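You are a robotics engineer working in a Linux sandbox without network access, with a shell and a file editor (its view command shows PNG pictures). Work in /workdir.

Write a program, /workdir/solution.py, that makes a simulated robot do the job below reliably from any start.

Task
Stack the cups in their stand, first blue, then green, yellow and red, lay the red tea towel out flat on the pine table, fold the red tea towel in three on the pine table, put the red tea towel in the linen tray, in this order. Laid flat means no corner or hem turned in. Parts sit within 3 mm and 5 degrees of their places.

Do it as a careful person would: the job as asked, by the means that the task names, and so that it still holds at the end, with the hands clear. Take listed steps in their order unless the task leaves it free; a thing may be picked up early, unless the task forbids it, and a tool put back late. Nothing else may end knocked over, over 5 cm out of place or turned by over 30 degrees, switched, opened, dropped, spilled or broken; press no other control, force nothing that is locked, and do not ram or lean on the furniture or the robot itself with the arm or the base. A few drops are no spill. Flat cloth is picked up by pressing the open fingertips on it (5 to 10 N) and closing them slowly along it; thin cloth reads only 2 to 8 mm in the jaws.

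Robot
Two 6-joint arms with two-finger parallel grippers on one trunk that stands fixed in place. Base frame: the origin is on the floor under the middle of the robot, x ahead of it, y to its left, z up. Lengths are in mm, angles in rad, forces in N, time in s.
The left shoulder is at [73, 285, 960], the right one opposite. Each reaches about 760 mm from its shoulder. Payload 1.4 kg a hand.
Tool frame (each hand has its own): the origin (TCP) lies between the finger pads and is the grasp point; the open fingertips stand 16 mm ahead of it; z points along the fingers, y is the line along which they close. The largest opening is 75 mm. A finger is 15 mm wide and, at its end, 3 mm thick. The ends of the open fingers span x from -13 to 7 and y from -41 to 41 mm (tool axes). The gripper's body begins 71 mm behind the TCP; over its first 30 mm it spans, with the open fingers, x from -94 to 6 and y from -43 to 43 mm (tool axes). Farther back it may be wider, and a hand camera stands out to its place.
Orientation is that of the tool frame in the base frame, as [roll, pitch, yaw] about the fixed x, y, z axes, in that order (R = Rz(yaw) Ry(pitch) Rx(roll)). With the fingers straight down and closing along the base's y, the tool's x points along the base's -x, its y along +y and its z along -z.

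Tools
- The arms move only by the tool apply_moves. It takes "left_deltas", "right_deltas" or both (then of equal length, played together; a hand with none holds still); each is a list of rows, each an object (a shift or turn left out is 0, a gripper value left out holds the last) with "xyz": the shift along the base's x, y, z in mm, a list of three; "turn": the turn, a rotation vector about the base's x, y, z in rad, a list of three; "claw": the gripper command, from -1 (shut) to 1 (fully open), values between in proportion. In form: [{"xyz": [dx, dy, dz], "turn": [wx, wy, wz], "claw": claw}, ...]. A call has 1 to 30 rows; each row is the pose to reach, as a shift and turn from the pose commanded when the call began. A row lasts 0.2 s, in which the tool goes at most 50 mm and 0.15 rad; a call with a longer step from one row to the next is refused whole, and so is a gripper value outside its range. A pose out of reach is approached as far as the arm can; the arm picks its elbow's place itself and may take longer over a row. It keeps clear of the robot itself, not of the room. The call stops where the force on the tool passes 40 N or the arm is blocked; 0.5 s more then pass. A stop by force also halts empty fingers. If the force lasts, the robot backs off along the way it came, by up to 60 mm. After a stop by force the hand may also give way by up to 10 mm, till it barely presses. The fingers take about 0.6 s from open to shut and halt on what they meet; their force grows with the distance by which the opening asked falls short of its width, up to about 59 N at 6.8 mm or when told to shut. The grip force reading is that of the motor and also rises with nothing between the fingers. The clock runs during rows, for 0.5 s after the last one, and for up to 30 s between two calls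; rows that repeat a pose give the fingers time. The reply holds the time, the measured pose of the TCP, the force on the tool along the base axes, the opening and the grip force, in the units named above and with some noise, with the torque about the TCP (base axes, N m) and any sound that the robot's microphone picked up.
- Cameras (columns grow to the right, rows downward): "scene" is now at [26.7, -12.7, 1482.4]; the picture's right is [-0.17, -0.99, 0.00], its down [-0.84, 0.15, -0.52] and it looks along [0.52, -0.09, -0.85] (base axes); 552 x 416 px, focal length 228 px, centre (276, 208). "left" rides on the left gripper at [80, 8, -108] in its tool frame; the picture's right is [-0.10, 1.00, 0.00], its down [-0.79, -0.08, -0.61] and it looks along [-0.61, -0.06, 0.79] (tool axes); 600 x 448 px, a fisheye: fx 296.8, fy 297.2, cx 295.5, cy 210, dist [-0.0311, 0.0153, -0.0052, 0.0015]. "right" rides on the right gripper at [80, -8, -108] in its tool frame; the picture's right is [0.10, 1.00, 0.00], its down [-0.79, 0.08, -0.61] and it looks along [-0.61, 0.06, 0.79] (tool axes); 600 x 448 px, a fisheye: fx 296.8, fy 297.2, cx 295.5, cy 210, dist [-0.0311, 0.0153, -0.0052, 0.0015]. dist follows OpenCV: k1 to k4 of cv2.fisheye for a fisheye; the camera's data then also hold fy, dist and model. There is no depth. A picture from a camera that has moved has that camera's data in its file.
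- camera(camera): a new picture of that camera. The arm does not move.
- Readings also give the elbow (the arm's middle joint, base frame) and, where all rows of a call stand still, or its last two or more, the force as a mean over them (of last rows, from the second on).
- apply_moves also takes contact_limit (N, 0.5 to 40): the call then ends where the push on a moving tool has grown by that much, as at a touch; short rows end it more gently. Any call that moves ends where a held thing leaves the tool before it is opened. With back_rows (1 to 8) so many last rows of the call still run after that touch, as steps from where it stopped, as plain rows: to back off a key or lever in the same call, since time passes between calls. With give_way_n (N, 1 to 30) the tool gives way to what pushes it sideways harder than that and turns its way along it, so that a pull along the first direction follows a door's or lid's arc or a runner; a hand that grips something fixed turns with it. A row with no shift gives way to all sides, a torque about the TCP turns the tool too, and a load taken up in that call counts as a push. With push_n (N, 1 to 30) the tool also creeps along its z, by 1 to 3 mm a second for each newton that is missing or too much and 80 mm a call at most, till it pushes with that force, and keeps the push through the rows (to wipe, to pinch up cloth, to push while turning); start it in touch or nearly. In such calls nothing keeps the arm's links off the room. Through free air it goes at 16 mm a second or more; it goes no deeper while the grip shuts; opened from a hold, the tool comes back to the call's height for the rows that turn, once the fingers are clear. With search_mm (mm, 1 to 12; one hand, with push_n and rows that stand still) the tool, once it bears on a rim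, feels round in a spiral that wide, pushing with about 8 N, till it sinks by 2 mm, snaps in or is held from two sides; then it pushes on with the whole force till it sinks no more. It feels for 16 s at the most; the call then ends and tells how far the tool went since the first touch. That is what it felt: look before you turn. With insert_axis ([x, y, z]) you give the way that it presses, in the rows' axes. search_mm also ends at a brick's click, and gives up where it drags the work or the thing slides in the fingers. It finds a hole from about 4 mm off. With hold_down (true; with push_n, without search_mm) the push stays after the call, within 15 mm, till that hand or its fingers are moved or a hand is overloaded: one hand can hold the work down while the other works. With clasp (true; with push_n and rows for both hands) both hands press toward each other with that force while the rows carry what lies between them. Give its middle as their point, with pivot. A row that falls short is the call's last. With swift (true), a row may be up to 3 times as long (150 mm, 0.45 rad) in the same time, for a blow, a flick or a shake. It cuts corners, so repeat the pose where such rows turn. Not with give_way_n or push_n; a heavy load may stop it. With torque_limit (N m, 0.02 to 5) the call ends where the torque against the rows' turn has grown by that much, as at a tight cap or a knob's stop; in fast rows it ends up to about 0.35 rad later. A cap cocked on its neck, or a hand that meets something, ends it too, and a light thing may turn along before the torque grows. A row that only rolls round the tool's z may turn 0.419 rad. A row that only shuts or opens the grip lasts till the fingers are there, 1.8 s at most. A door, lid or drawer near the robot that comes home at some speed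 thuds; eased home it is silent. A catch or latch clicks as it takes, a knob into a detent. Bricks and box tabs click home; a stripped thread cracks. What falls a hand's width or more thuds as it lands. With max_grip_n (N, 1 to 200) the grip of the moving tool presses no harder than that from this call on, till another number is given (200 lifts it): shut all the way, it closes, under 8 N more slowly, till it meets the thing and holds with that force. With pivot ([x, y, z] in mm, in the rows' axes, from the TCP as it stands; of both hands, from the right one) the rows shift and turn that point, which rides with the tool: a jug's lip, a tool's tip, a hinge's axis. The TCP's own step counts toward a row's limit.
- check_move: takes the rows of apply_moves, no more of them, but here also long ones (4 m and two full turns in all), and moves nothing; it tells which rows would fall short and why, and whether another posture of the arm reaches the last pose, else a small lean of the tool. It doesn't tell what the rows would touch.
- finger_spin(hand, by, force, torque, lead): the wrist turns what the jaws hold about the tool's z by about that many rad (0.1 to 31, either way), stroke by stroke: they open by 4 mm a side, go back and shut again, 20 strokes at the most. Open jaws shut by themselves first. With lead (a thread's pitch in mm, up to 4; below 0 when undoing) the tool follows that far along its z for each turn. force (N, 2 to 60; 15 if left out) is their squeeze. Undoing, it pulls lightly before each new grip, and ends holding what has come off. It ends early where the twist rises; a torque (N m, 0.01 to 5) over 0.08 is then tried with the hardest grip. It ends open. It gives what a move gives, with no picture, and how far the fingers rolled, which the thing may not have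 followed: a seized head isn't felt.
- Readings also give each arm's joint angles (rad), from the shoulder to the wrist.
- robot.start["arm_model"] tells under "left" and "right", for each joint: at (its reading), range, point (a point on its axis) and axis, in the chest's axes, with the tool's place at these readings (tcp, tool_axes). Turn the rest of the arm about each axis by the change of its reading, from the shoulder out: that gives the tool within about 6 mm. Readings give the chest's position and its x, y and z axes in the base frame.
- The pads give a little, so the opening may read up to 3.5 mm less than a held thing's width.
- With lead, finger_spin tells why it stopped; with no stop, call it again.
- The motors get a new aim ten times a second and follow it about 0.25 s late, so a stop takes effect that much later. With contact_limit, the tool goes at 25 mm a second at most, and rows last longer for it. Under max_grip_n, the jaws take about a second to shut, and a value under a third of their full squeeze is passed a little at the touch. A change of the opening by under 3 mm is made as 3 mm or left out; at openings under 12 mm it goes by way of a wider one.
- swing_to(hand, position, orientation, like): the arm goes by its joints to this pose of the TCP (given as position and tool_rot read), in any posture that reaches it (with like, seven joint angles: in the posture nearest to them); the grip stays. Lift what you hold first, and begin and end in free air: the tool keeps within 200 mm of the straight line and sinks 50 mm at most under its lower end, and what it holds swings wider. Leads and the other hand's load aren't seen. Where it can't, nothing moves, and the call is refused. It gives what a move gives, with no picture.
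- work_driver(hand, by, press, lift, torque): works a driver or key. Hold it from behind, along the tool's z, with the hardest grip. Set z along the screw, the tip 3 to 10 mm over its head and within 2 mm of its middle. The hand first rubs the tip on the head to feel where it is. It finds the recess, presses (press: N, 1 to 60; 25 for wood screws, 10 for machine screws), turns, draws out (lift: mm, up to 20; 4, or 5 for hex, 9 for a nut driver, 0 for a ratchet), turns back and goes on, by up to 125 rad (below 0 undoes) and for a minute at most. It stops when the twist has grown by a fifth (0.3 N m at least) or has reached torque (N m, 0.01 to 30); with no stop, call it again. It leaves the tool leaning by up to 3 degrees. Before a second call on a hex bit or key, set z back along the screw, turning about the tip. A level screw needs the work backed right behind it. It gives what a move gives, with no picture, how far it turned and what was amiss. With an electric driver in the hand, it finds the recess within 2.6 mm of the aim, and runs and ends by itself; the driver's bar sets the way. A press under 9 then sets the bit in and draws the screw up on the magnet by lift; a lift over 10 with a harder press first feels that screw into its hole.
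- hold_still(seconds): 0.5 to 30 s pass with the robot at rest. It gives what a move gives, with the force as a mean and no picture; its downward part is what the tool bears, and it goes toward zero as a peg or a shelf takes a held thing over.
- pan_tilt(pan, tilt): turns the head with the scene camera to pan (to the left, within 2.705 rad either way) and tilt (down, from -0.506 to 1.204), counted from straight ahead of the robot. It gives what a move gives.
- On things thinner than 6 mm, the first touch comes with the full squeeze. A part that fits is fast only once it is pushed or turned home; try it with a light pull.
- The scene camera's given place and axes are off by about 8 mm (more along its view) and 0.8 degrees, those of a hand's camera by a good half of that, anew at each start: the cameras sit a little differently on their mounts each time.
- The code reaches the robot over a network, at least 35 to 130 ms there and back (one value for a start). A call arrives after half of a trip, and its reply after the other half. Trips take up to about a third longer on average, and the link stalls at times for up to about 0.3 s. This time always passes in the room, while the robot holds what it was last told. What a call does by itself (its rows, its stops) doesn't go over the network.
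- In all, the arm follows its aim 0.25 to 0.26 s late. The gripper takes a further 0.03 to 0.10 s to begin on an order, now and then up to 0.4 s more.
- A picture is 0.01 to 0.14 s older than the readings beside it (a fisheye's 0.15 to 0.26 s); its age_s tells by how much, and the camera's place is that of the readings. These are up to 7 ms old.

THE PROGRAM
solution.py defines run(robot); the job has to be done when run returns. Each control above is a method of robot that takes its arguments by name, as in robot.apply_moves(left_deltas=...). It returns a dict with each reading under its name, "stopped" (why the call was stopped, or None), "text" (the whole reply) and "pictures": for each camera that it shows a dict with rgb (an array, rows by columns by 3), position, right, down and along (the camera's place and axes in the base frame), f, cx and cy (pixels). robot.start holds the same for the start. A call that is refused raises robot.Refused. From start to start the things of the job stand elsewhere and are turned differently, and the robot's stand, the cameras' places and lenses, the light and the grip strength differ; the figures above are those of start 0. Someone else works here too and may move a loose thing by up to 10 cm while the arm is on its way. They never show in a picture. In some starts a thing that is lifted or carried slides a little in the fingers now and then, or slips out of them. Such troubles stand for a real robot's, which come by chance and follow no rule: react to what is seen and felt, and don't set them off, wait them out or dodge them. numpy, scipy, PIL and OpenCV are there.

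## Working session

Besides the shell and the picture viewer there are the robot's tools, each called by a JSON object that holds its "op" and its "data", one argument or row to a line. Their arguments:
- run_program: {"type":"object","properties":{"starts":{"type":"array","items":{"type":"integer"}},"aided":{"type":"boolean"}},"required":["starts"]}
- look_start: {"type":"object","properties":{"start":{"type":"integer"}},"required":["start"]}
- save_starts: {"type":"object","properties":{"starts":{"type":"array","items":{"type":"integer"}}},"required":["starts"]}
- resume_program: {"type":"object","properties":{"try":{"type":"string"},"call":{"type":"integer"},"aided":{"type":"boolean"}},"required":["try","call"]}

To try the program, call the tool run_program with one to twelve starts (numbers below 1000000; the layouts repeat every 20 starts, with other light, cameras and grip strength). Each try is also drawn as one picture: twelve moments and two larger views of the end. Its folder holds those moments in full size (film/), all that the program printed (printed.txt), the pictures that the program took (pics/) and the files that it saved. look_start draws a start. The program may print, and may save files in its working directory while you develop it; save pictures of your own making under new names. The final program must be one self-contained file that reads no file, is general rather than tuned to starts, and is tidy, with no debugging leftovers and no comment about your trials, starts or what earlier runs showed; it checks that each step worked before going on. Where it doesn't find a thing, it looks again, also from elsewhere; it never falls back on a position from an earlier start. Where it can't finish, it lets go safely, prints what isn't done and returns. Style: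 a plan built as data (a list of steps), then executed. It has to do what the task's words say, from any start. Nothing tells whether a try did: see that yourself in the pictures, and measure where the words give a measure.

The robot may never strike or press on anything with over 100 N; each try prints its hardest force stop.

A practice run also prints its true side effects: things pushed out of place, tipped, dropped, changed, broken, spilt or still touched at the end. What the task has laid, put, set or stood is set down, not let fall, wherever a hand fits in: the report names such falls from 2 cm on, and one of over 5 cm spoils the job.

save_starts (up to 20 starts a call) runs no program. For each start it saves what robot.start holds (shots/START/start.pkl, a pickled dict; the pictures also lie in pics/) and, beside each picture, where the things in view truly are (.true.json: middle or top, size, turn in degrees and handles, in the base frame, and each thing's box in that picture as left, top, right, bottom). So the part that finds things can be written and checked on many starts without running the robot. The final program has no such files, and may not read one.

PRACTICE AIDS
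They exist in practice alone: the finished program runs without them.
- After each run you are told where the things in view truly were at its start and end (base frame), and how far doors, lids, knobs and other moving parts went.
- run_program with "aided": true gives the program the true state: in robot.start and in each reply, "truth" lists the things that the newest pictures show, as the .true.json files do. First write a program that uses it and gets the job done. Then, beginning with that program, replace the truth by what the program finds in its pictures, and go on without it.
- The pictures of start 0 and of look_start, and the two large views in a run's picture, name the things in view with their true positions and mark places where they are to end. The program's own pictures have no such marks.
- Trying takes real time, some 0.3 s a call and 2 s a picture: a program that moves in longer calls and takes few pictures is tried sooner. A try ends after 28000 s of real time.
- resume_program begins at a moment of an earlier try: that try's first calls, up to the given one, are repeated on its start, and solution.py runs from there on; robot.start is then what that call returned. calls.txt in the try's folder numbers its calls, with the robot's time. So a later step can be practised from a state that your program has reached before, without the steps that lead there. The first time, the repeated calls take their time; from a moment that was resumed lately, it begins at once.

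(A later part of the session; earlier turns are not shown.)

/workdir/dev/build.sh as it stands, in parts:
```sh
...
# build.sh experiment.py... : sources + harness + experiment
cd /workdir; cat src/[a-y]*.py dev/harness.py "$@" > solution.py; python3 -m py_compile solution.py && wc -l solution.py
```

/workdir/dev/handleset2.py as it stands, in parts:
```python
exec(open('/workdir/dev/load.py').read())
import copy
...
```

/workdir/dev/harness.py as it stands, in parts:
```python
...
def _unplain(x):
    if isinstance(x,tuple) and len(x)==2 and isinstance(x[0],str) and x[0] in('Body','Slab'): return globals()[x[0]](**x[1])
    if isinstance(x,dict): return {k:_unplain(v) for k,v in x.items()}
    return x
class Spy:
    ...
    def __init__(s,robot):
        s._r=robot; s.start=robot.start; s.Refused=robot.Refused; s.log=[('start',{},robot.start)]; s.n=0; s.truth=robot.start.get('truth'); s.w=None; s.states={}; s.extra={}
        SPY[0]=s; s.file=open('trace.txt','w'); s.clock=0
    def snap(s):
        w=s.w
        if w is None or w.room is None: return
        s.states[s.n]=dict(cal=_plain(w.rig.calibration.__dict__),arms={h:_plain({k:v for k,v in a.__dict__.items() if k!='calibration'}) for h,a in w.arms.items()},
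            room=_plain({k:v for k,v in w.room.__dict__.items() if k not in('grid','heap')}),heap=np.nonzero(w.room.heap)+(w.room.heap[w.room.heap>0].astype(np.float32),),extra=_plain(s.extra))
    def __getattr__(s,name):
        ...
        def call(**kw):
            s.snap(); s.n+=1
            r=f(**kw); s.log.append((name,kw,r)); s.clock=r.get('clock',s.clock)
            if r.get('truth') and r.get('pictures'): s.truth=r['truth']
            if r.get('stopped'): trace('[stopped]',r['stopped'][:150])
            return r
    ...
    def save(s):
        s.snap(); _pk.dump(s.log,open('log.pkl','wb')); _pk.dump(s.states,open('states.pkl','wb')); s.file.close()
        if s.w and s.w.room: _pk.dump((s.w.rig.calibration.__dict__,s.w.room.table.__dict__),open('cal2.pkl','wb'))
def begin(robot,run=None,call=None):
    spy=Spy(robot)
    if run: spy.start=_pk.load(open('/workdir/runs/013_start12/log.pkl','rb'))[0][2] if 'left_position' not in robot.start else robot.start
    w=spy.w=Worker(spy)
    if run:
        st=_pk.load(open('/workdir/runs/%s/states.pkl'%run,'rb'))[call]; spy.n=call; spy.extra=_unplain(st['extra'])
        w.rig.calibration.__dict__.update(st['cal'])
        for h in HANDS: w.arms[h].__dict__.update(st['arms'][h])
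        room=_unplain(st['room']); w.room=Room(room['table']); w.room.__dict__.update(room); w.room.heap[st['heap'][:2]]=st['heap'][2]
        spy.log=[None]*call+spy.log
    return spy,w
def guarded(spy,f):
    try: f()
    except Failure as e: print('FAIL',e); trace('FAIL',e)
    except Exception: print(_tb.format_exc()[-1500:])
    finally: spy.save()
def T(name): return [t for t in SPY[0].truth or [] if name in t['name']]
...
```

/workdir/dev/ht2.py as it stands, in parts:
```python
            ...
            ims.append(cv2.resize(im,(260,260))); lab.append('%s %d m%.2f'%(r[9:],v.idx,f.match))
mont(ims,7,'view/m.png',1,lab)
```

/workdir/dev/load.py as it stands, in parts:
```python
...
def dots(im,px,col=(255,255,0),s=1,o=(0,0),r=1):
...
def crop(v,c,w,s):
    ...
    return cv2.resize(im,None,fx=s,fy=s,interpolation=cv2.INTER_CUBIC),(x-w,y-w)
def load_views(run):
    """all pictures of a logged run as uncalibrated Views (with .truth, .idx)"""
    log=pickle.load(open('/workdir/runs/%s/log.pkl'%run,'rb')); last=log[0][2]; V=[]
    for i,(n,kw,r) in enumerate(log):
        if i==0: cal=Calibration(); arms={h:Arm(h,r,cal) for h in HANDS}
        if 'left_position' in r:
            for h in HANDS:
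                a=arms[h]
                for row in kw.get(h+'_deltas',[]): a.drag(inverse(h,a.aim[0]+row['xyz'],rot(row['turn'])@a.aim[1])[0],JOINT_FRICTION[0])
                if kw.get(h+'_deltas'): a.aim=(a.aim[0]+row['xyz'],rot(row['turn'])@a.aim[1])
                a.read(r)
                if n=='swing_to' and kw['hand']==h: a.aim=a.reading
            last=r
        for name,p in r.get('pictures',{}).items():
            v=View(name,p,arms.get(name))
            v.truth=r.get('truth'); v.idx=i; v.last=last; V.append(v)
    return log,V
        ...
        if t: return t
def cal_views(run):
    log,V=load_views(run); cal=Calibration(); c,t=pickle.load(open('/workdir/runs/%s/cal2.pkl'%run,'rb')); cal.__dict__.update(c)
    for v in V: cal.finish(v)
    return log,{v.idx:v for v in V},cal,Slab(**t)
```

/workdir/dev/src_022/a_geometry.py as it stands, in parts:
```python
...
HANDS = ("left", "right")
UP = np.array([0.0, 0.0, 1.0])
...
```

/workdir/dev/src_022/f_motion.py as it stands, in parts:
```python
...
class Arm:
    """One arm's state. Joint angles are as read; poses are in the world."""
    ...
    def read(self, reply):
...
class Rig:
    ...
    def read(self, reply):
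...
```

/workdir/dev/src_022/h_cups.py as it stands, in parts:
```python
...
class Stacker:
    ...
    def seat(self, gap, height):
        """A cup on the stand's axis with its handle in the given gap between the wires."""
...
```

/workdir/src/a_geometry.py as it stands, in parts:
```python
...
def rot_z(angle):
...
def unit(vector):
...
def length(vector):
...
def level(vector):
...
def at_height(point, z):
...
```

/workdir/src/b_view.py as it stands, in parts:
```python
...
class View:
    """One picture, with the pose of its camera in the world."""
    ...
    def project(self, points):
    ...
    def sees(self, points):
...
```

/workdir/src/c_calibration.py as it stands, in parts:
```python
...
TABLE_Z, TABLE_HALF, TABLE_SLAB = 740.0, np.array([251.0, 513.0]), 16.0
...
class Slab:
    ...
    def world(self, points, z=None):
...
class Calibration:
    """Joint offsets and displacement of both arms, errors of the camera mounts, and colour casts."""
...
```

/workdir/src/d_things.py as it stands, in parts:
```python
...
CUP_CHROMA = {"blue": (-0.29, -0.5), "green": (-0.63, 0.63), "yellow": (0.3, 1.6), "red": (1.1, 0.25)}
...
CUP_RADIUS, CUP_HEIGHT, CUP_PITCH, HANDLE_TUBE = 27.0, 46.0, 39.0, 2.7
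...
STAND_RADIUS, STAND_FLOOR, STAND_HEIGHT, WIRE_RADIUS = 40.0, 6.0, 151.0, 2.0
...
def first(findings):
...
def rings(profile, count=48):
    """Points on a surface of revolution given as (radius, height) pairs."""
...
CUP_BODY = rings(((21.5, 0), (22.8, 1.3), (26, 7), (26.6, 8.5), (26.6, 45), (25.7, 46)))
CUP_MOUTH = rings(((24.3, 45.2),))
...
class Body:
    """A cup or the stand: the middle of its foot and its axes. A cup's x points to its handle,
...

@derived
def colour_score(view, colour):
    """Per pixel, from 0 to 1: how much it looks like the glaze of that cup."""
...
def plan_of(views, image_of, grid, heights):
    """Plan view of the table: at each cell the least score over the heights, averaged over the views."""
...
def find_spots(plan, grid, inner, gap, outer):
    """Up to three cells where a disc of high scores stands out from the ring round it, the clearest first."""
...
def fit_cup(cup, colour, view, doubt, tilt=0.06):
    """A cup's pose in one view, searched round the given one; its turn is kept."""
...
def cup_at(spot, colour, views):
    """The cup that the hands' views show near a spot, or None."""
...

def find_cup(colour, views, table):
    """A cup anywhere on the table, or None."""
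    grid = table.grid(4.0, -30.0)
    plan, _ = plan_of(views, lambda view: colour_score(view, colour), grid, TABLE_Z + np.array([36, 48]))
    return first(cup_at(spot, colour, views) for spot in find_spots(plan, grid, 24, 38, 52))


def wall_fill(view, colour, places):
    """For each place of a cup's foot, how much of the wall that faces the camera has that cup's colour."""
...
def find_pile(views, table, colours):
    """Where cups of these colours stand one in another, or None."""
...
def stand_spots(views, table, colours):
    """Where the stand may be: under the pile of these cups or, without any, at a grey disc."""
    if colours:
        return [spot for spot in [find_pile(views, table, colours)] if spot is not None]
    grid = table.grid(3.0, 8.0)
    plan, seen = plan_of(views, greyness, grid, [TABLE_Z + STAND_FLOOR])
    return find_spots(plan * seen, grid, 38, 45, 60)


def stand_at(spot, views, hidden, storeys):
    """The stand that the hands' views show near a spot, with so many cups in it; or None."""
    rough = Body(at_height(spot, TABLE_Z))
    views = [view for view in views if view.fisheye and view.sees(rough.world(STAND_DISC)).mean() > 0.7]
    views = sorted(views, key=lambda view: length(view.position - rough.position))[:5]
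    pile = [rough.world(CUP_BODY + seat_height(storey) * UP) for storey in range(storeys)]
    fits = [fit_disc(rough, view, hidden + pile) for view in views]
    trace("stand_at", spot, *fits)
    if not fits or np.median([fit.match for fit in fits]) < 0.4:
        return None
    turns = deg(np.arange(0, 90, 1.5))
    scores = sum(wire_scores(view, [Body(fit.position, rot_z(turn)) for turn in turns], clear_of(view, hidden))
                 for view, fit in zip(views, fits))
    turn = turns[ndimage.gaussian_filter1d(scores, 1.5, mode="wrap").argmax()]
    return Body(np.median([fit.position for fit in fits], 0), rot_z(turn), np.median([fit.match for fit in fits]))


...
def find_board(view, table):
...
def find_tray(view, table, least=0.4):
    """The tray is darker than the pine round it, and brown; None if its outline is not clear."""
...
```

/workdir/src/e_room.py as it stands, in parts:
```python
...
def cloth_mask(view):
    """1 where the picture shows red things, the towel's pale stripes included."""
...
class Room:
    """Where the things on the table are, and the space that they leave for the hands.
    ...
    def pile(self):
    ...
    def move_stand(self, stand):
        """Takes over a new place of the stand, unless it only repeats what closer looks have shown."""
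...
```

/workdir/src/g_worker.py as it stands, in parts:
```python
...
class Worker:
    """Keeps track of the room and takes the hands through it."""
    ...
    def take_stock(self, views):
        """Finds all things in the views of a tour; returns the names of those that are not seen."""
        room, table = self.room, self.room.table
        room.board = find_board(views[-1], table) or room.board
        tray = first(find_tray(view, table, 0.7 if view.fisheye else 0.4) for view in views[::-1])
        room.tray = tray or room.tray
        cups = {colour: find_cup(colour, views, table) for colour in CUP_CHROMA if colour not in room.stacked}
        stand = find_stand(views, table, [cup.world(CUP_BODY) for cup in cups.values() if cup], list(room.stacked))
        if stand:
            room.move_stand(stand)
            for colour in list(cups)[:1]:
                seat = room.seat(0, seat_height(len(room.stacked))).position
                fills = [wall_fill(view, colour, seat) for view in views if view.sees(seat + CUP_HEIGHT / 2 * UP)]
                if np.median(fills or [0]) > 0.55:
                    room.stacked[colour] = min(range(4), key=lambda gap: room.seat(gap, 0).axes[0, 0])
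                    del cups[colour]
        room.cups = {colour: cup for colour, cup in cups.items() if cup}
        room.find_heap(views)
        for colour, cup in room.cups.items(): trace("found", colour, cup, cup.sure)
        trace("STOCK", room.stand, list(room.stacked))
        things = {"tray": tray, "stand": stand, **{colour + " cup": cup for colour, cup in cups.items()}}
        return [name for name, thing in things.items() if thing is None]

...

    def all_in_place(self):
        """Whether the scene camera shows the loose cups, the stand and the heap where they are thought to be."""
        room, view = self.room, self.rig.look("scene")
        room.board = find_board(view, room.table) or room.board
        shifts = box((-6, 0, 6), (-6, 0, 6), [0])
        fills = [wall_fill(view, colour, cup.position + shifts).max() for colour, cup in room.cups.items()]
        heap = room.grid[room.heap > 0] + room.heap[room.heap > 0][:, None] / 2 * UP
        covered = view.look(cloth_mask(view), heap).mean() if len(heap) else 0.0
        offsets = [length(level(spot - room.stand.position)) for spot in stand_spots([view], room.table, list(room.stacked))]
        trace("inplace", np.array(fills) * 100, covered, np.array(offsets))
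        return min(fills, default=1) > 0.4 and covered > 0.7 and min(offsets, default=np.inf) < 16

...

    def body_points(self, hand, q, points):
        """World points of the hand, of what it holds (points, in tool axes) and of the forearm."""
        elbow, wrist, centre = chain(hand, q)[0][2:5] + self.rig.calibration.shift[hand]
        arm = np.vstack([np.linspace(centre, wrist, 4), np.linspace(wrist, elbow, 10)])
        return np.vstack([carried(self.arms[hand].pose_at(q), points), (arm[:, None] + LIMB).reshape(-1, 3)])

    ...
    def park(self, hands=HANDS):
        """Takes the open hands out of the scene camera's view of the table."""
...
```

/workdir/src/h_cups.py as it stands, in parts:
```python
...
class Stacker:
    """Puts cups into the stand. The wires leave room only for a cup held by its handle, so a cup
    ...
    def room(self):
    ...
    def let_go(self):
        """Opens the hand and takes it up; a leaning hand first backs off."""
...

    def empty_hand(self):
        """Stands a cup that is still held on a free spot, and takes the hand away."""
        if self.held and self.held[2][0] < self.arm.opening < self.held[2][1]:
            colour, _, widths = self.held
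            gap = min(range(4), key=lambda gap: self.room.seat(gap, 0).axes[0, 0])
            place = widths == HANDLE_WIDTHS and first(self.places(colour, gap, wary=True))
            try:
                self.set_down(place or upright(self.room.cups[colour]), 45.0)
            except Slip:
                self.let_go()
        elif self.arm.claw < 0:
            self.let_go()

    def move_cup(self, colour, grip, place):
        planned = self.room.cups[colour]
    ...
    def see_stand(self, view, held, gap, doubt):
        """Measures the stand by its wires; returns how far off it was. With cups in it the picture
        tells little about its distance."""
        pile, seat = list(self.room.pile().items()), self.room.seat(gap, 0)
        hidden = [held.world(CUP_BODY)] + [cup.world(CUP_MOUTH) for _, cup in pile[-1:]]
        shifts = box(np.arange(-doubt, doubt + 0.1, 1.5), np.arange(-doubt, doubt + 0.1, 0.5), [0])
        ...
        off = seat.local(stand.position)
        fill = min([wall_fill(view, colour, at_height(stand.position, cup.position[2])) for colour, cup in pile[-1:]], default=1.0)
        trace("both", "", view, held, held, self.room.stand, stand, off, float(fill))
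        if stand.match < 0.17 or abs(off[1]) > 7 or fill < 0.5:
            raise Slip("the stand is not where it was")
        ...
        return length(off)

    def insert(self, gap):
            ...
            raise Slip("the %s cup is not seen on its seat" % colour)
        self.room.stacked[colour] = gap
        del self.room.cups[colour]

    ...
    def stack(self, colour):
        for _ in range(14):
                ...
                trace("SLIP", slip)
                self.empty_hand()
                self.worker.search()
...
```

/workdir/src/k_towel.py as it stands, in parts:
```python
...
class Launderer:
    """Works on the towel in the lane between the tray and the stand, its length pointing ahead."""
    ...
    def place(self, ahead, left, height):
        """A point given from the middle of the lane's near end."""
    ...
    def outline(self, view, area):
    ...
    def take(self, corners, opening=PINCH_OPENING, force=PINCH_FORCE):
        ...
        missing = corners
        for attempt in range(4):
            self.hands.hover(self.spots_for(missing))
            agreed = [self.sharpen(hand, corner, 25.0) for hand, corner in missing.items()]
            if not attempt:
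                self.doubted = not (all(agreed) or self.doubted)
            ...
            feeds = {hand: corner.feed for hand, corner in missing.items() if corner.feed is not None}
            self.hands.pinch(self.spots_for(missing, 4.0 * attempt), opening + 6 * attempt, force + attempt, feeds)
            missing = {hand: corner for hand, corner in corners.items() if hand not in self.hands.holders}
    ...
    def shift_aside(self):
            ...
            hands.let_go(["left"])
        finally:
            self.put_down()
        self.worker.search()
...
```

```bash
cd /workdir; cat > src/l_plan.py <<'E'


# ---------------------------------------------------------------- the plan

class Step(NamedTuple):
    """A part of the job. Its action checks its own result. After a mishap, clear sets down what is
    held and takes the hands away; redo names the step from which the work can be taken up again."""
    name: str
    action: Callable
    clear: Callable = None
    redo: str = None


def make_plan(worker):
    launderer = Launderer(worker)
    stacker = Stacker(worker, launderer.shift_aside)
    spread = "lay the towel out flat"
    return [Step("find the things on the table", worker.calibrate),
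            *[Step("stack the %s cup" % colour, partial(stacker.stack, colour), stacker.clear) for colour in CUP_CHROMA],
            Step(spread, launderer.spread, launderer.put_down),
            Step("fold the towel in three", launderer.fold, launderer.put_down, spread),
            Step("put the towel in the tray", launderer.put_away, launderer.put_down, spread)]


def attempt(name, action):
    """Does an action; returns what went wrong, or None."""
    try:
        action()
    except Exception as trouble:
        print("Could not %s: %s" % (name, trouble))
        trace("TROUBLE", name, trouble, "" if isinstance(trouble, Failure) else _tb.format_exc())
        return trouble
    trace("DONE", name)
    return None


def execute(plan, setbacks=4):
    """Does the steps in their order; returns the names of those that are left undone."""
    names, index = [step.name for step in plan], 0
    while index < len(plan):
        step = plan[index]
        trouble = attempt(step.name, step.action)
        if trouble is None:
            index += 1
            continue
        stuck = step.clear and attempt("clear the hands", step.clear)
        if stuck or not (isinstance(trouble, Slip) and step.redo and setbacks):
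            break
        index, setbacks = names.index(step.redo), setbacks - 1
    return names[index:]


def run(robot):
    undone = execute(make_plan(Worker(robot)))
    print("Not done: " + "; ".join(undone) if undone else "The job is done.")
E
python3 - <<'E'
def sub(path, old, new, count=1):
    s=open(path).read(); assert old in s,(path,old[:60]); open(path,'w').write(s.replace(old,new) if count==0 else s.replace(old,new,count))
H='src/h_cups.py'
sub(H,'    def empty_hand(self):','    def clear(self):')
sub(H,'self.empty_hand()','self.clear()')
sub(H,'''        elif self.arm.claw < 0:
            self.let_go()
''','''        elif self.arm.claw < 0:
            self.let_go()
        self.worker.park()
''')
sub('src/k_towel.py','for attempt in range(4):','for tries in range(4):')
sub('src/k_towel.py','if not attempt:','if not tries:')
sub('src/k_towel.py','4.0 * attempt), opening + 6 * attempt, force + attempt,','4.0 * tries), opening + 6 * tries, force + tries,')
h='dev/harness.py'
sub(h,"x[0] in('Body','Slab')","x[0] in('Body','Slab','Cup')")
sub(h,"s.log=[('start',{},robot.start)]; ","s.log=open('log.pk2','wb'); _pk.dump((0,'start',{},robot.start),s.log); s.limit=1e9; ")
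sub(h,"r=f(**kw); s.log.append((name,kw,r));","\n            if s.clock>s.limit: raise KeyboardInterrupt\n            r=f(**kw); _pk.dump((s.n,name,kw,r),s.log);")
sub(h,"_pk.dump(s.log,open('log.pkl','wb'));","s.log.close();")
sub(h,"        spy.log=[None]*call+spy.log\n","")
sub(h,"    except Exception: print","    except KeyboardInterrupt: print('TIME LIMIT'); trace('FAIL','time limit')\n    except Exception: print")
sub(h,"    finally: spy.save()","    finally:\n        import resource; trace('END','MB',resource.getrusage(resource.RUSAGE_SELF).ru_maxrss//1024,'cpu',resource.getrusage(resource.RUSAGE_SELF).ru_utime); spy.save()")
sub(h,"heap=np.nonzero(w.room.heap)+(w.room.heap[w.room.heap>0].astype(np.float32),)","heap=tuple(i.astype(np.int16) for i in np.nonzero(w.room.heap))+(w.room.heap[w.room.heap>0].astype(np.uint8),)")
sub(h,"room=_unplain(st['room']);","room=_unplain(st['room']);")
l='dev/load.py'
sub(l,"def load_views(run):","""TR=[]; LOUD=[False]
def trace(*a):
    TR.append(a)
    if LOUD[0]: print(*[('%s y%.0f t%.1f m%.2f'%(x.position.round(1),np.degrees(x.yaw),np.degrees(x.tilt),x.match) if isinstance(x,Body) else x) for x in a if not isinstance(x,View)])
def read_log(run):
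    import os
    if os.path.exists('/workdir/runs/%s/log.pkl'%run): return pickle.load(open('/workdir/runs/%s/log.pkl'%run,'rb'))
    f=open('/workdir/runs/%s/log.pk2'%run,'rb'); log=[]
    while True:
        try: e=pickle.load(f)
        except Exception: return log
        if e[0]>len(log): log=[None]*(e[0]-len(log))+log
        log.append(e[1:])
def load_views(run,upto=None):""")
sub(l,"log=pickle.load(open('/workdir/runs/%s/log.pkl'%run,'rb')); last=log[0][2]; V=[]\n    for i,(n,kw,r) in enumerate(log):\n        if i==0: cal=Calibration(); arms={h:Arm(h,r,cal) for h in HANDS}",
"log=read_log(run); V=[]; arms=None\n    for i,e in enumerate(log):\n        if e is None: continue\n        n,kw,r=e\n        if arms is None: cal=Calibration(); arms={h:Arm(h,r,cal) for h in HANDS}")
sub(l,"            v=View(name,p,arms.get(name))","            if upto is not None and i not in upto: continue\n            v=View(name,p,arms.get(name))")
sub(l,"def cal_views(run):\n    log,V=load_views(run);","def cal_views(run,upto=None):\n    log,V=load_views(run,upto);")
E
cat > dev/stocktest.py <<'E'
exec(open('/workdir/dev/load.py').read())
import resource
for run in sys.argv[1:]:
    log,V,cal,table=cal_views(run,range(1,28)); views=[v for v in V.values()]
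    views=views[:[v.name for v in views].index('scene')+1]
    tr={t['name']+str(t.get('centre',''))[:0]+str(k):t for v in views[-1:] for k,t in enumerate(v.truth or [])}
    for sel in (views,views[6:]):
        w=Worker.__new__(Worker); w.room=Room(table); TR.clear(); t=time.time()
        miss=w.take_stock(sel); print(run,len(sel),'missing',miss,'%.1fs'%(time.time()-t),'heap',(w.room.heap>0).sum()*16,'sure',[int(c.sure) for c in w.room.cups.values()],
            'cup',' '.join('%s%.2f'%(a[1][0],a[3]) for a in TR if a[0]=='cup_at'),'stand',['%.2f'%np.median([b.match for b in a[2:]]) for a in TR if a[0]=='stand_at'],end=' ')
        class R:
            def look(s,n): return views[-1]
        w.rig=R(); t=time.time(); print(w.all_in_place(),*TR[-1][1:],'%.1fs'%(time.time()-t))
print(resource.getrusage(resource.RUSAGE_SELF).ru_maxrss//1024)
E
(python3 dev/stocktest.py 012_start{0,1,3,4,6,7,8,10} > /tmp/a.txt 2>&1 &) ; python3 dev/stocktest.py 022_start{1,12,28,29,35,52,54,56,63,65} 2>&1 | cut -c1-200; sleep 5; cut -c1-200 /tmp/a.txt
```

```text
022_start1 17 missing [] 4.9s heap 23824 sure [1, 1, 1, 0] cup b1.00 g0.99 y0.98 r1.00 stand ['0.96'] False [56.26 41.83 28.93 63.22] 0.88437015 [  5.43 359.56 194.58] 0.3s
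022_start1 11 missing [] 3.1s heap 23040 sure [1, 1, 1, 0] cup b0.99 g0.99 y0.97 r1.00 stand ['0.96'] False [55.9  36.26 29.8  61.42] 0.8905206 [  5.74 359.97 195.03] 0.3s
022_start12 17 missing [] 4.2s heap 30656 sure [1, 0, 1, 1] cup b0.99 g0.99 y0.99 r0.95 stand ['0.98'] False [71.33 37.42 46.08 58.04] 0.8379482 [  6.99 309.44 320.82] 0.3s
022_start12 11 missing [] 2.9s heap 32240 sure [1, 0, 1, 1] cup b1.00 g0.99 y0.99 r0.95 stand ['0.99'] False [68.02 35.85 46.52 58.04] 0.85500157 [  6.99 309.37 320.6 ] 0.3s
022_start28 17 missing [] 4.0s heap 24800 sure [1, 1, 1, 1] cup b1.00 g0.96 y0.98 r0.99 stand ['0.97'] False [80.75 19.14 52.43 76.79] 0.8883682 [  4.79 122.81 245.59] 0.3s
022_start28 11 missing [] 2.9s heap 24032 sure [0, 1, 1, 1] cup b1.00 g0.99 y0.98 r0.97 stand ['0.96'] False [79.5  16.99 51.47 76.21] 0.94028014 [  4.5  124.54 247.3 ] 0.3s
022_start29 17 missing [] 4.3s heap 26576 sure [1, 1, 1, 1] cup b0.98 g0.99 y0.86 r0.99 stand ['0.94'] False [42.1  32.73 14.11 56.21] 0.9334879 [  4.28 230.83 269.16] 0.3s
022_start29 11 missing [] 3.1s heap 26144 sure [1, 1, 1, 1] cup b0.98 g0.99 y0.87 r0.99 stand ['0.94'] False [42.77 33.9  13.55 59.06] 0.9579731 [  3.3  229.48 267.93] 0.3s
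022_start35 17 missing [] 4.6s heap 30816 sure [1, 1, 1, 1] cup b0.99 g0.69 y1.00 r0.99 stand ['0.92'] True [70.72 56.33 65.23 53.19] 0.8582271 [  8.89 198.59 324.47] 0.4s
022_start35 11 missing [] 3.2s heap 29776 sure [1, 1, 1, 1] cup b0.99 g0.76 y0.99 r0.99 stand ['0.94'] True [68.5  56.46 64.4  51.04] 0.90974694 [  8.89 198.59 324.47] 0.3s
Traceback (most recent call last):
  File "/workdir/dev/stocktest.py", line 4, in <module>
    log,V,cal,table=cal_views(run,range(1,28)); views=[v for v in V.values()]
                    ~~~~~~~~~^^^^^^^^^^^^^^^^^
  File "<string>", line 52, in cal_views
  File "<string>", line 29, in load_views
  File "<string>", line 21, in read_log
FileNotFoundError: [Errno 2] No such file or directory: '/workdir/runs/022_start52/log.pk2'
```

```bash
cd /workdir; cut -c1-200 /tmp/a.txt; cat > /tmp/t.py <<'E'
exec(open('/workdir/dev/load.py').read())
ims=[]
for run in ['022_start29','022_start28','022_start1']:
    log,V,cal,table=cal_views(run,range(1,28)); views=[v for v in V.values()]
    views=views[:[v.name for v in views].index('scene')+1]; v=views[-1]
    for c in CUP_CHROMA:
        cup=find_cup(c,views,table)
        im,o=crop(v,v.project(cup.world(23*UP)),16,9)
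        toward = CUP_RADIUS * unit(level(v.position - cup.position))
        pts=np.array([cup.position + toward @ rot_z(turn) + z * UP for turn, z in product((-0.9, -0.3, 0.3, 0.9), (12, 24, 36))])
        dots(im,v.project(pts),(255,255,255),9,o); dots(im,v.project(cup.world(CUP_MOUTH)),(255,255,0),9,o); ims.append(im)
        print(run,c,v.look(v.chroma,pts).mean(0),v.look(v.chroma,cup.world(CUP_MOUTH*[.5,.5,1])).mean(0),cal.tint['scene'])
cv2.imwrite('view/m.png',np.vstack([np.hstack(ims[i:i+4]) for i in (0,4,8)]))
E
python3 /tmp/t.py
```

```text
022_start29 blue [ 0.06 -0.04] [-0.37 -0.54] [0.03 0.01]
022_start29 green [0.04 0.46] [-0.42  0.39] [0.03 0.01]
022_start29 yellow [0.25 0.51] [0.28 0.72] [0.03 0.01]
022_start29 red [0.51 0.18] [1.17 0.13] [0.03 0.01]
022_start28 blue [-0.09 -0.19] [-0.49 -0.52] [ 0.   -0.05]
022_start28 green [0.01 0.45] [-0.54  0.44] [ 0.   -0.05]
022_start28 yellow [0.29 0.82] [0.35 1.51] [ 0.   -0.05]
022_start28 red [0.75 0.24] [1.54 0.15] [ 0.   -0.05]
022_start1 blue [ 0.02 -0.12] [-0.37 -0.48] [-0.03 -0.03]
022_start1 green [-0.11  0.34] [-0.52  0.47] [-0.03 -0.03]
022_start1 yellow [0.3  0.66] [0.34 1.12] [-0.03 -0.03]
022_start1 red [0.65 0.16] [1.29 0.37] [-0.03 -0.03]
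```

View /workdir/view/m.png

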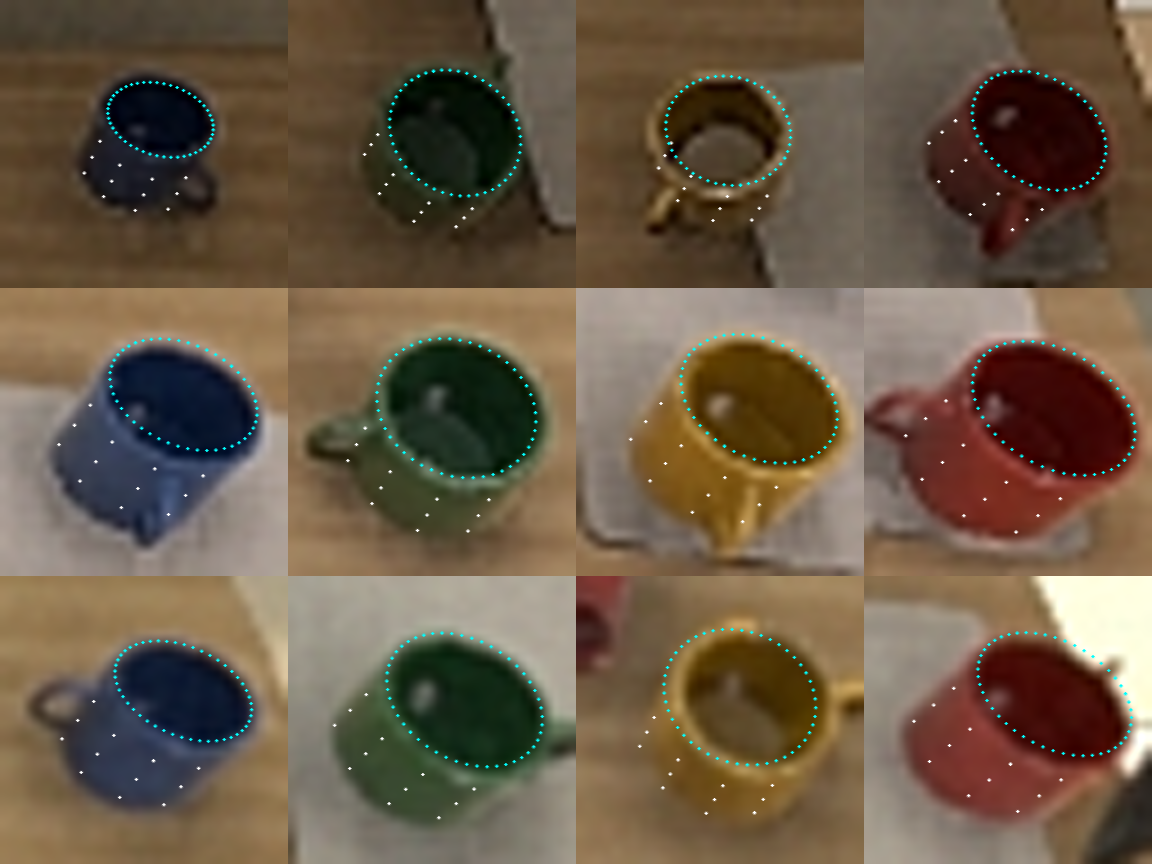

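```bash
cd /workdir; python3 - <<'E'
def sub(path, old, new, count=1):
    s=open(path).read(); assert old in s,(path,old[:60]); open(path,'w').write(s.replace(old,new) if count==0 else s.replace(old,new,count))
def block(path,start,end,new):
    s=open(path).read(); i=s.index(start); j=s.index(end,i) if end else len(s); open(path,'w').write(s[:i]+new+s[j:])
D,G,H='src/d_things.py','src/g_worker.py','src/h_cups.py'
block(D,'def find_cup(','@derived\ndef thin_things','''def cup_spots(colour, views, table, height=0.0):
    """Where a cup may be whose foot is so high above the table."""
    grid = table.grid(4.0, -30.0)
    plan, _ = plan_of(views, lambda view: colour_score(view, colour), grid, TABLE_Z + height + np.array([36, 48]))
    return find_spots(plan, grid, 24, 38, 52)


def find_cup(colour, views, table):
    """A cup anywhere on the table, or None."""
    return first(cup_at(spot, colour, views) for spot in cup_spots(colour, views, table))


def shows_cup(views, colour, place):
    """Whether the mouth of a cup at that place has its colour, in those views that take it in."""
    mouth = place + rings(((9, CUP_HEIGHT), (18, CUP_HEIGHT)), 12)
    fills = [view.look(colour_score(view, colour), mouth[view.sees(mouth)]).mean()
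             for view in views if view.sees(mouth).mean() > 0.3]
    trace("fill", colour, np.round(fills, 2).tolist())
    return np.median(fills) > 0.5 if fills else None


def seat_height(storey):
    return STAND_FLOOR + CUP_PITCH * storey


def shows_walls(views, colours, place):
    """Whether there is a tinge of these colours, one above the other, on a pile at that place."""
    def tinge(view, storey, colour):
        toward = CUP_RADIUS * unit(level(view.position - place))
        wall = [place + toward @ rot_z(turn) + (seat_height(storey) + z) * UP
                for turn, z in product((-0.5, 0, 0.5), (6, 16, 26, 36, 46))]
        return np.percentile(view.look(colour_score(view, colour), np.array(wall)), 80)

    trace("tinge", place, [round(float(max(tinge(view, *cup) for view in views)), 2) for cup in enumerate(colours)])
    return all(max(tinge(view, *cup) for view in views) > 0.1 for cup in enumerate(colours))


''')
sub(D,'''        return [spot for spot in [find_pile(views, table, colours)] if spot is not None]
''','''        spots = cup_spots(colours[-1], views, table, seat_height(len(colours) - 1))
        return [spot for spot in spots if shows_walls(views, colours[:-1], spot)]
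''')
block(G,'                seat = room.seat(0, seat_height','                    room.stacked[colour] =','''                if shows_cup(views, colour, room.seat(0, seat_height(len(room.stacked))).position):
''')
block(G,'    def all_in_place(','    def body_points(','''    def stand_moves(self, view):
        """None if the scene camera shows the stand in its place, else the spots where it may be now."""
        room = self.room
        spots = stand_spots([view], room.table, list(room.stacked))
        trace("standspots", np.array([spot - room.stand.position for spot in spots]))
        return None if any(length(level(spot - room.stand.position)) < 18 for spot in spots) else spots

    def all_in_place(self):
        """Whether the scene camera shows the loose cups, the heap and the stand where they are thought to be."""
        room, view = self.room, self.rig.look("scene")
        room.board = find_board(view, room.table) or room.board
        heap = room.grid[room.heap > 0] + room.heap[room.heap > 0][:, None] / 2 * UP
        return (all([shows_cup([view], colour, cup.position) for colour, cup in room.cups.items()])
                and view.look(cloth_mask(view), heap).sum() > 0.7 * len(heap) and self.stand_moves(view) is None)

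    def follow_stock(self, view):
        """Follows, with the scene camera, the tray, the board and the pile of cups."""
        room = self.room
        room.tray = find_tray(view, room.table, 0.85) or room.tray
        room.board = find_board(view, room.table) or room.board
        spots = self.stand_moves(view)
        if room.stacked and spots:
            room.move_stand(replace(room.stand, position=spots[0]))

''')
sub(H,'''        fill = min([wall_fill(view, colour, at_height(stand.position, cup.position[2])) for colour, cup in pile[-1:]], default=1.0)
        trace("both", "", view, held, held, self.room.stand, stand, off, float(fill))
        if stand.match < 0.17 or abs(off[1]) > 7 or fill < 0.5:''','''        trace("both", "", view, held, held, self.room.stand, stand, off)
        gone = any(shows_cup([view], colour, cup.position) is False for colour, cup in pile[-1:])
        if gone or stand.match < 0.17 or abs(off[1]) > 7:''')
sub(D,'return np.median(fills) > 0.5 if fills else None','return bool(np.median(fills) > 0.5) if fills else None')
s=open('dev/stocktest.py').read()
s=s.replace("print(w.all_in_place(),*TR[-1][1:],","TR.clear(); print(w.all_in_place(),[a[2][0] for a in TR if a[0]=='fill'],TR[-1][1][0] if TR[-1][0]=='standspots' else '',")
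open('dev/stocktest.py','w').write(s)
E
(python3 dev/stocktest.py 012_start{0,1,3,4,6,7,8,10} > /tmp/a.txt 2>&1 &) ; python3 dev/stocktest.py 022_start{1,12,28,29,35,54,56,63,75} 2>&1 | cut -c1-200; sleep 15; cut -c1-200 /tmp/a.txt
```

```text
022_start1 17 missing [] 4.1s heap 23824 sure [1, 1, 1, 0] cup b1.00 g0.99 y0.98 r1.00 stand ['0.96'] True [0.949999988079071, 0.8600000143051147, 0.5199999809265137, 0.8700000047683716] [-4.58 -2.91 
022_start1 11 missing [] 2.7s heap 23040 sure [1, 1, 1, 0] cup b0.99 g0.99 y0.97 r1.00 stand ['0.96'] False [0.9599999785423279, 0.8799999952316284, 0.49000000953674316, 0.9200000166893005]  0.3s
022_start12 17 missing [] 3.6s heap 30656 sure [1, 0, 1, 1] cup b0.99 g0.99 y0.99 r0.95 stand ['0.98'] True [0.9900000095367432, 0.949999988079071, 0.8899999856948853, 0.9800000190734863] [-6.72  1.92
022_start12 11 missing [] 2.6s heap 32240 sure [1, 0, 1, 1] cup b1.00 g0.99 y0.99 r0.95 stand ['0.99'] True [1.0, 0.949999988079071, 0.8799999952316284, 0.9800000190734863] [-6.61  2.28  0.9 ] 0.3s
022_start28 17 missing [] 4.2s heap 24800 sure [1, 1, 1, 1] cup b1.00 g0.96 y0.98 r0.99 stand ['0.97'] True [0.9100000262260437, 0.7300000190734863, 0.9200000166893005, 0.9599999785423279] [-4.61  1.3
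022_start28 11 missing [] 2.8s heap 24032 sure [0, 1, 1, 1] cup b1.00 g0.99 y0.98 r0.97 stand ['0.96'] True [0.9800000190734863, 0.7099999785423279, 0.9300000071525574, 0.9599999785423279] [-4.48 -0.4
022_start29 17 missing [] 4.4s heap 26576 sure [1, 1, 1, 1] cup b0.98 g0.99 y0.86 r0.99 stand ['0.94'] False [0.9599999785423279, 0.6600000262260437, 0.27000001072883606, 0.9700000286102295]  0.3s
022_start29 11 missing [] 2.9s heap 26144 sure [1, 1, 1, 1] cup b0.98 g0.99 y0.87 r0.99 stand ['0.94'] False [0.9599999785423279, 0.6600000262260437, 0.23999999463558197, 0.9700000286102295]  0.3s
022_start35 17 missing [] 4.1s heap 30816 sure [1, 1, 1, 1] cup b0.99 g0.69 y1.00 r0.99 stand ['0.92'] True [0.9200000166893005, 0.949999988079071, 0.8899999856948853, 0.7799999713897705] [-7.5   4.78
022_start35 11 missing [] 2.9s heap 29776 sure [1, 1, 1, 1] cup b0.99 g0.76 y0.99 r0.99 stand ['0.94'] True [0.949999988079071, 0.949999988079071, 0.8799999952316284, 0.7799999713897705] [-7.5   4.78 
022_start54 17 missing [] 4.4s heap 27936 sure [1, 1, 0, 1] cup b0.98 g0.95 y1.00 r0.99 stand ['0.97'] True [0.9599999785423279, 0.5899999737739563, 0.9200000166893005, 0.949999988079071] [-5.69 -2.16
022_start54 11 missing [] 3.0s heap 27760 sure [1, 1, 0, 1] cup b0.99 g0.97 y1.00 r0.99 stand ['0.97'] True [0.9700000286102295, 0.5899999737739563, 0.9200000166893005, 0.949999988079071] [-4.64 -2.02
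022_start56 17 missing [] 4.4s heap 25296 sure [0, 1, 1, 1] cup b1.00 g0.97 y0.98 r0.90 stand ['0.98'] True [0.9900000095367432, 0.9100000262260437, 0.9900000095367432, 0.949999988079071] [-6.   -2.12
022_start56 11 missing [] 2.6s heap 28736 sure [0, 1, 1, 1] cup b1.00 g1.00 y0.99 r0.84 stand ['0.97'] True [0.9800000190734863, 0.9399999976158142, 0.9900000095367432, 0.9700000286102295] [-3.86 -1.2
Traceback (most recent call last):
  File "/workdir/dev/stocktest.py", line 4, in <module>
    log,V,cal,table=cal_views(run,range(1,28)); views=[v for v in V.values()]
                    ~~~~~~~~~^^^^^^^^^^^^^^^^^
  File "<string>", line 52, in cal_views
  File "<string>", line 29, in load_views
  File "<string>", line 21, in read_log
FileNotFoundError: [Errno 2] No such file or directory: '/workdir/runs/022_start63/log.pk2'
012_start0 17 missing [] 4.1s heap 28016 sure [1, 1, 1, 1] cup b0.99 g0.99 y0.98 r1.00 stand ['0.98'] True [0.8600000143051147, 0.9100000262260437, 0.9200000166893005, 0.9399999976158142] [-6.18  4.52
012_start0 11 missing [] 2.6s heap 26848 sure [1, 1, 1, 1] cup b1.00 g0.99 y0.98 r1.00 stand ['0.98'] True [0.8799999952316284, 0.9200000166893005, 0.9200000166893005, 0.9599999785423279] [-3.87  7.61
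012_start1 17 missing [] 3.8s heap 23744 sure [1, 1, 1, 0] cup b1.00 g0.98 y0.99 r1.00 stand ['0.96'] True [0.9700000286102295, 0.8999999761581421, 0.5400000214576721, 0.8999999761581421] [-7.6   1.79
012_start1 11 missing [] 2.7s heap 22976 sure [1, 1, 1, 0] cup b1.00 g1.00 y0.99 r0.99 stand ['0.96'] True [0.9399999976158142, 0.8999999761581421, 0.5199999809265137, 0.9200000166893005] [-7.35  0.41
012_start3 17 missing [] 4.5s heap 25792 sure [1, 1, 1, 1] cup b0.94 g0.89 y0.97 r0.95 stand ['0.85'] True [0.949999988079071, 0.800000011920929, 0.8799999952316284, 0.949999988079071] [-7.88  1.42  2
012_start3 11 missing [] 3.3s heap 26384 sure [1, 1, 1, 1] cup b0.95 g0.90 y0.96 r0.93 stand ['0.89'] True [0.9399999976158142, 0.8100000023841858, 0.8600000143051147, 0.949999988079071] [-7.45  3.24 
012_start4 17 missing [] 4.6s heap 25632 sure [1, 1, 0, 1] cup b0.99 g0.98 y0.74 r1.00 stand ['0.96'] True [0.9700000286102295, 0.8299999833106995, 0.8299999833106995, 0.9599999785423279] [-3.77  2.93
012_start4 11 missing [] 3.1s heap 27184 sure [1, 1, 0, 1] cup b0.98 g0.97 y0.74 r1.00 stand ['0.94'] True [0.9599999785423279, 0.8600000143051147, 0.8399999737739563, 0.9599999785423279] [-3.77  2.82
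012_start6 17 missing [] 4.2s heap 28208 sure [0, 1, 1, 1] cup b0.80 g0.98 y0.97 r0.99 stand ['0.94'] True [0.9700000286102295, 0.8600000143051147, 0.8600000143051147, 0.9700000286102295] [-6.49  2.94
012_start6 11 missing [] 3.1s heap 29872 sure [0, 1, 1, 1] cup b0.86 g0.97 y0.98 r0.99 stand ['0.96'] True [0.9800000190734863, 0.8600000143051147, 0.8600000143051147, 0.9700000286102295] [-6.49  2.94
012_start7 17 missing [] 4.5s heap 23232 sure [0, 1, 1, 1] cup b0.78 g0.99 y0.95 r1.00 stand ['0.96'] True [0.8700000047683716, 0.7300000190734863, 0.8799999952316284, 0.9100000262260437] [-6.54  2.97
012_start7 11 missing [] 3.1s heap 21584 sure [0, 1, 1, 1] cup b0.89 g1.00 y0.88 r0.99 stand ['0.96'] True [0.8899999856948853, 0.7699999809265137, 0.8700000047683716, 0.9100000262260437] [-5.45  2.74
012_start8 17 missing [] 4.0s heap 25840 sure [1, 1, 1, 1] cup b1.00 g0.94 y0.99 r1.00 stand ['0.96'] True [0.9300000071525574, 0.7300000190734863, 0.9100000262260437, 0.9599999785423279] [-5.17  1.23
012_start8 11 missing [] 2.5s heap 25072 sure [0, 1, 1, 1] cup b1.00 g0.98 y0.99 r1.00 stand ['0.95'] True [0.9900000095367432, 0.7300000190734863, 0.9200000166893005, 0.9599999785423279] [-5.03  0.16
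012_start10 17 missing ['green cup'] 4.3s heap 24208 sure [0, 1, 0] cup b1.00 g0.39 y0.99 r0.69 stand ['0.96'] True [0.9900000095367432, 0.8999999761581421, 0.9700000286102295] [-4.99 -0.1   1.68] 0.4
012_start10 11 missing ['green cup'] 3.1s heap 23760 sure [0, 1, 0] cup b1.00 g0.39 y1.00 r0.69 stand ['0.96'] True [0.9900000095367432, 0.9200000166893005, 0.9700000286102295] [-4.26  0.24  1.67] 0.4
439
```

```bash
cd /workdir; cat > /tmp/t.py <<'E'
exec(open('/workdir/dev/load.py').read())
ims=[]
for run,c in [('012_start10','green'),('012_start10','red'),('022_start35','green')]:
    log,V,cal,table=cal_views(run,range(1,28)); views=[v for v in V.values()]
    views=views[:[v.name for v in views].index('scene')+1]; v=views[-1]
    spot=cup_spots(c,views,table); print(spot,[(t['name'],t['centre']) for t in (v.truth or []) if 'cup' in t['name']]); rough=Body(at_height(spot[0],743))
    vs=sorted([v for v in views if v.fisheye and v.sees(rough.world(CUP_BODY)).mean()>0.8],key=lambda v:length(v.position-rough.position))
    print([round(fit_cup(rough,c,v,14.).match,2) for v in vs])
    for v in (vs*2)[:6]:
        f=fit_cup(rough,c,v,14.)
        im,o=crop(v,v.project(rough.world(23*UP)),55,2); dots(im,outline(v,f.world(CUP_BODY),40)[1],(255,255,255),2,o); dots(im,v.project(f.world(CUP_MOUTH[::2])),(255,255,0),2,o); ims.append(im)
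cv2.imwrite('view/m.png',np.vstack([np.hstack(ims[i:i+6]) for i in (0,6,12)]))
E
python3 /tmp/t.py
```

```text
[[ 270.06 -277.17  740.  ]] []
[0.43, 0.32]
[[ 266.02 -385.16  740.  ]
 [ 406.2    82.78  740.  ]] []
[0.92, 0.44, 0.59]
[[ 274.17 -560.96  740.  ]] [('wire cup stand', [598.0, -401.0, 815.0]), ('stacking cup', [402.0, -449.0, 771.0]), ('stacking cup', [271.0, -555.0, 766.0]), ('stacking cup', [466.0, -239.0, 763.0]), ('stacking cup', [329.0, -239.0, 763.0])]
[1.0, 0.66, 0.69, 0.66]Traceback (most recent call last):
  File "/tmp/t.py", line 12, in <module>
    cv2.imwrite('view/m.png',np.vstack([np.hstack(ims[i:i+6]) for i in (0,6,12)]))
                             ~~~~~~~~~^^^^^^^^^^^^^^^^^^^^^^^^^^^^^^^^^^^^^^^^^^^
    return _nx.concatenate(arrs, 0, dtype=dtype, casting=casting)
           ~~~~~~~~~~~~~~~^^^^^^^^^^^^^^^^^^^^^^^^^^^^^^^^^^^^^^^
ValueError: all the input array dimensions except for the concatenation axis must match exactly, but along dimension 1, the array at index 0 has size 1320 and the array at index 2 has size 880
```

View /workdir/view/m.png

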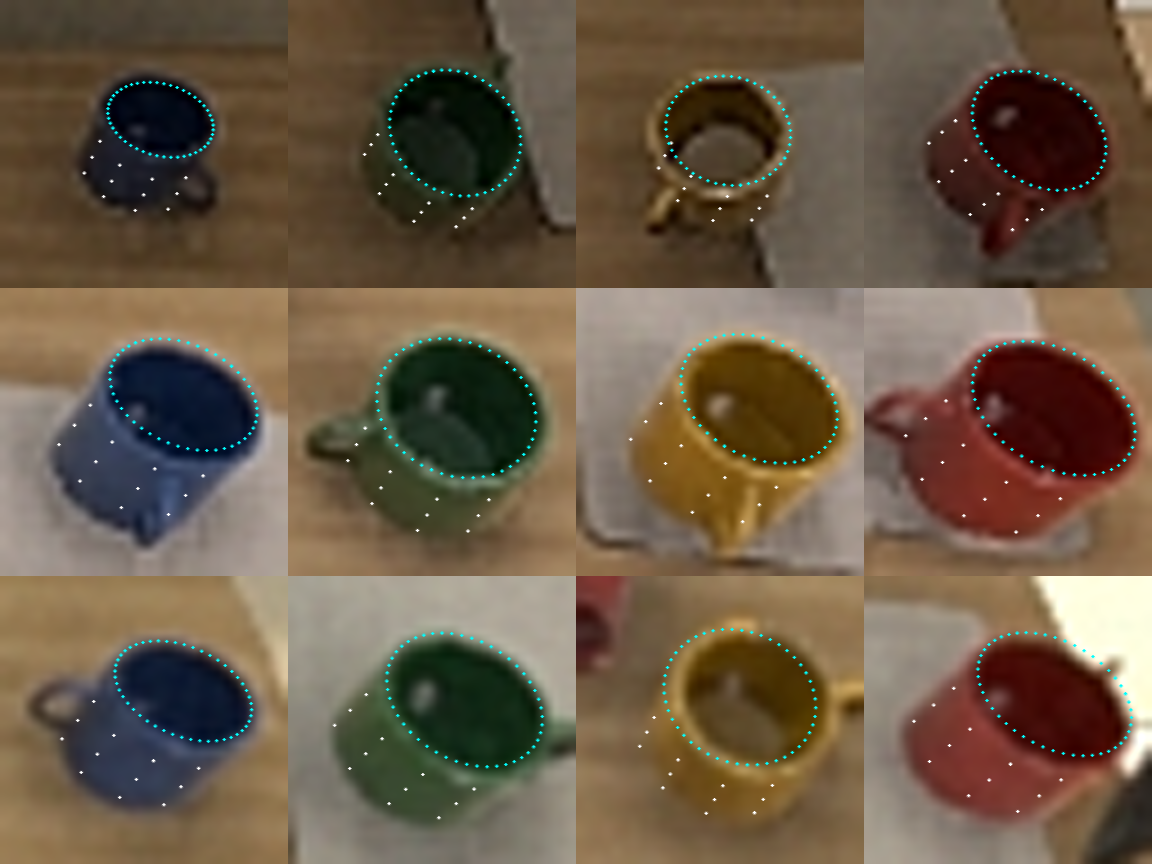

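```bash
cd /workdir; sed -i 's/(vs\*2)\[:6\]/(vs*4)[:4]/; s/ims\[i:i+6\]) for i in (0,6,12)/ims[i:i+4]) for i in (0,4,8)/; s/55,2); dots/75,2); dots/' /tmp/t.py; python3 /tmp/t.py >/dev/null
```

```text
(no output)
```

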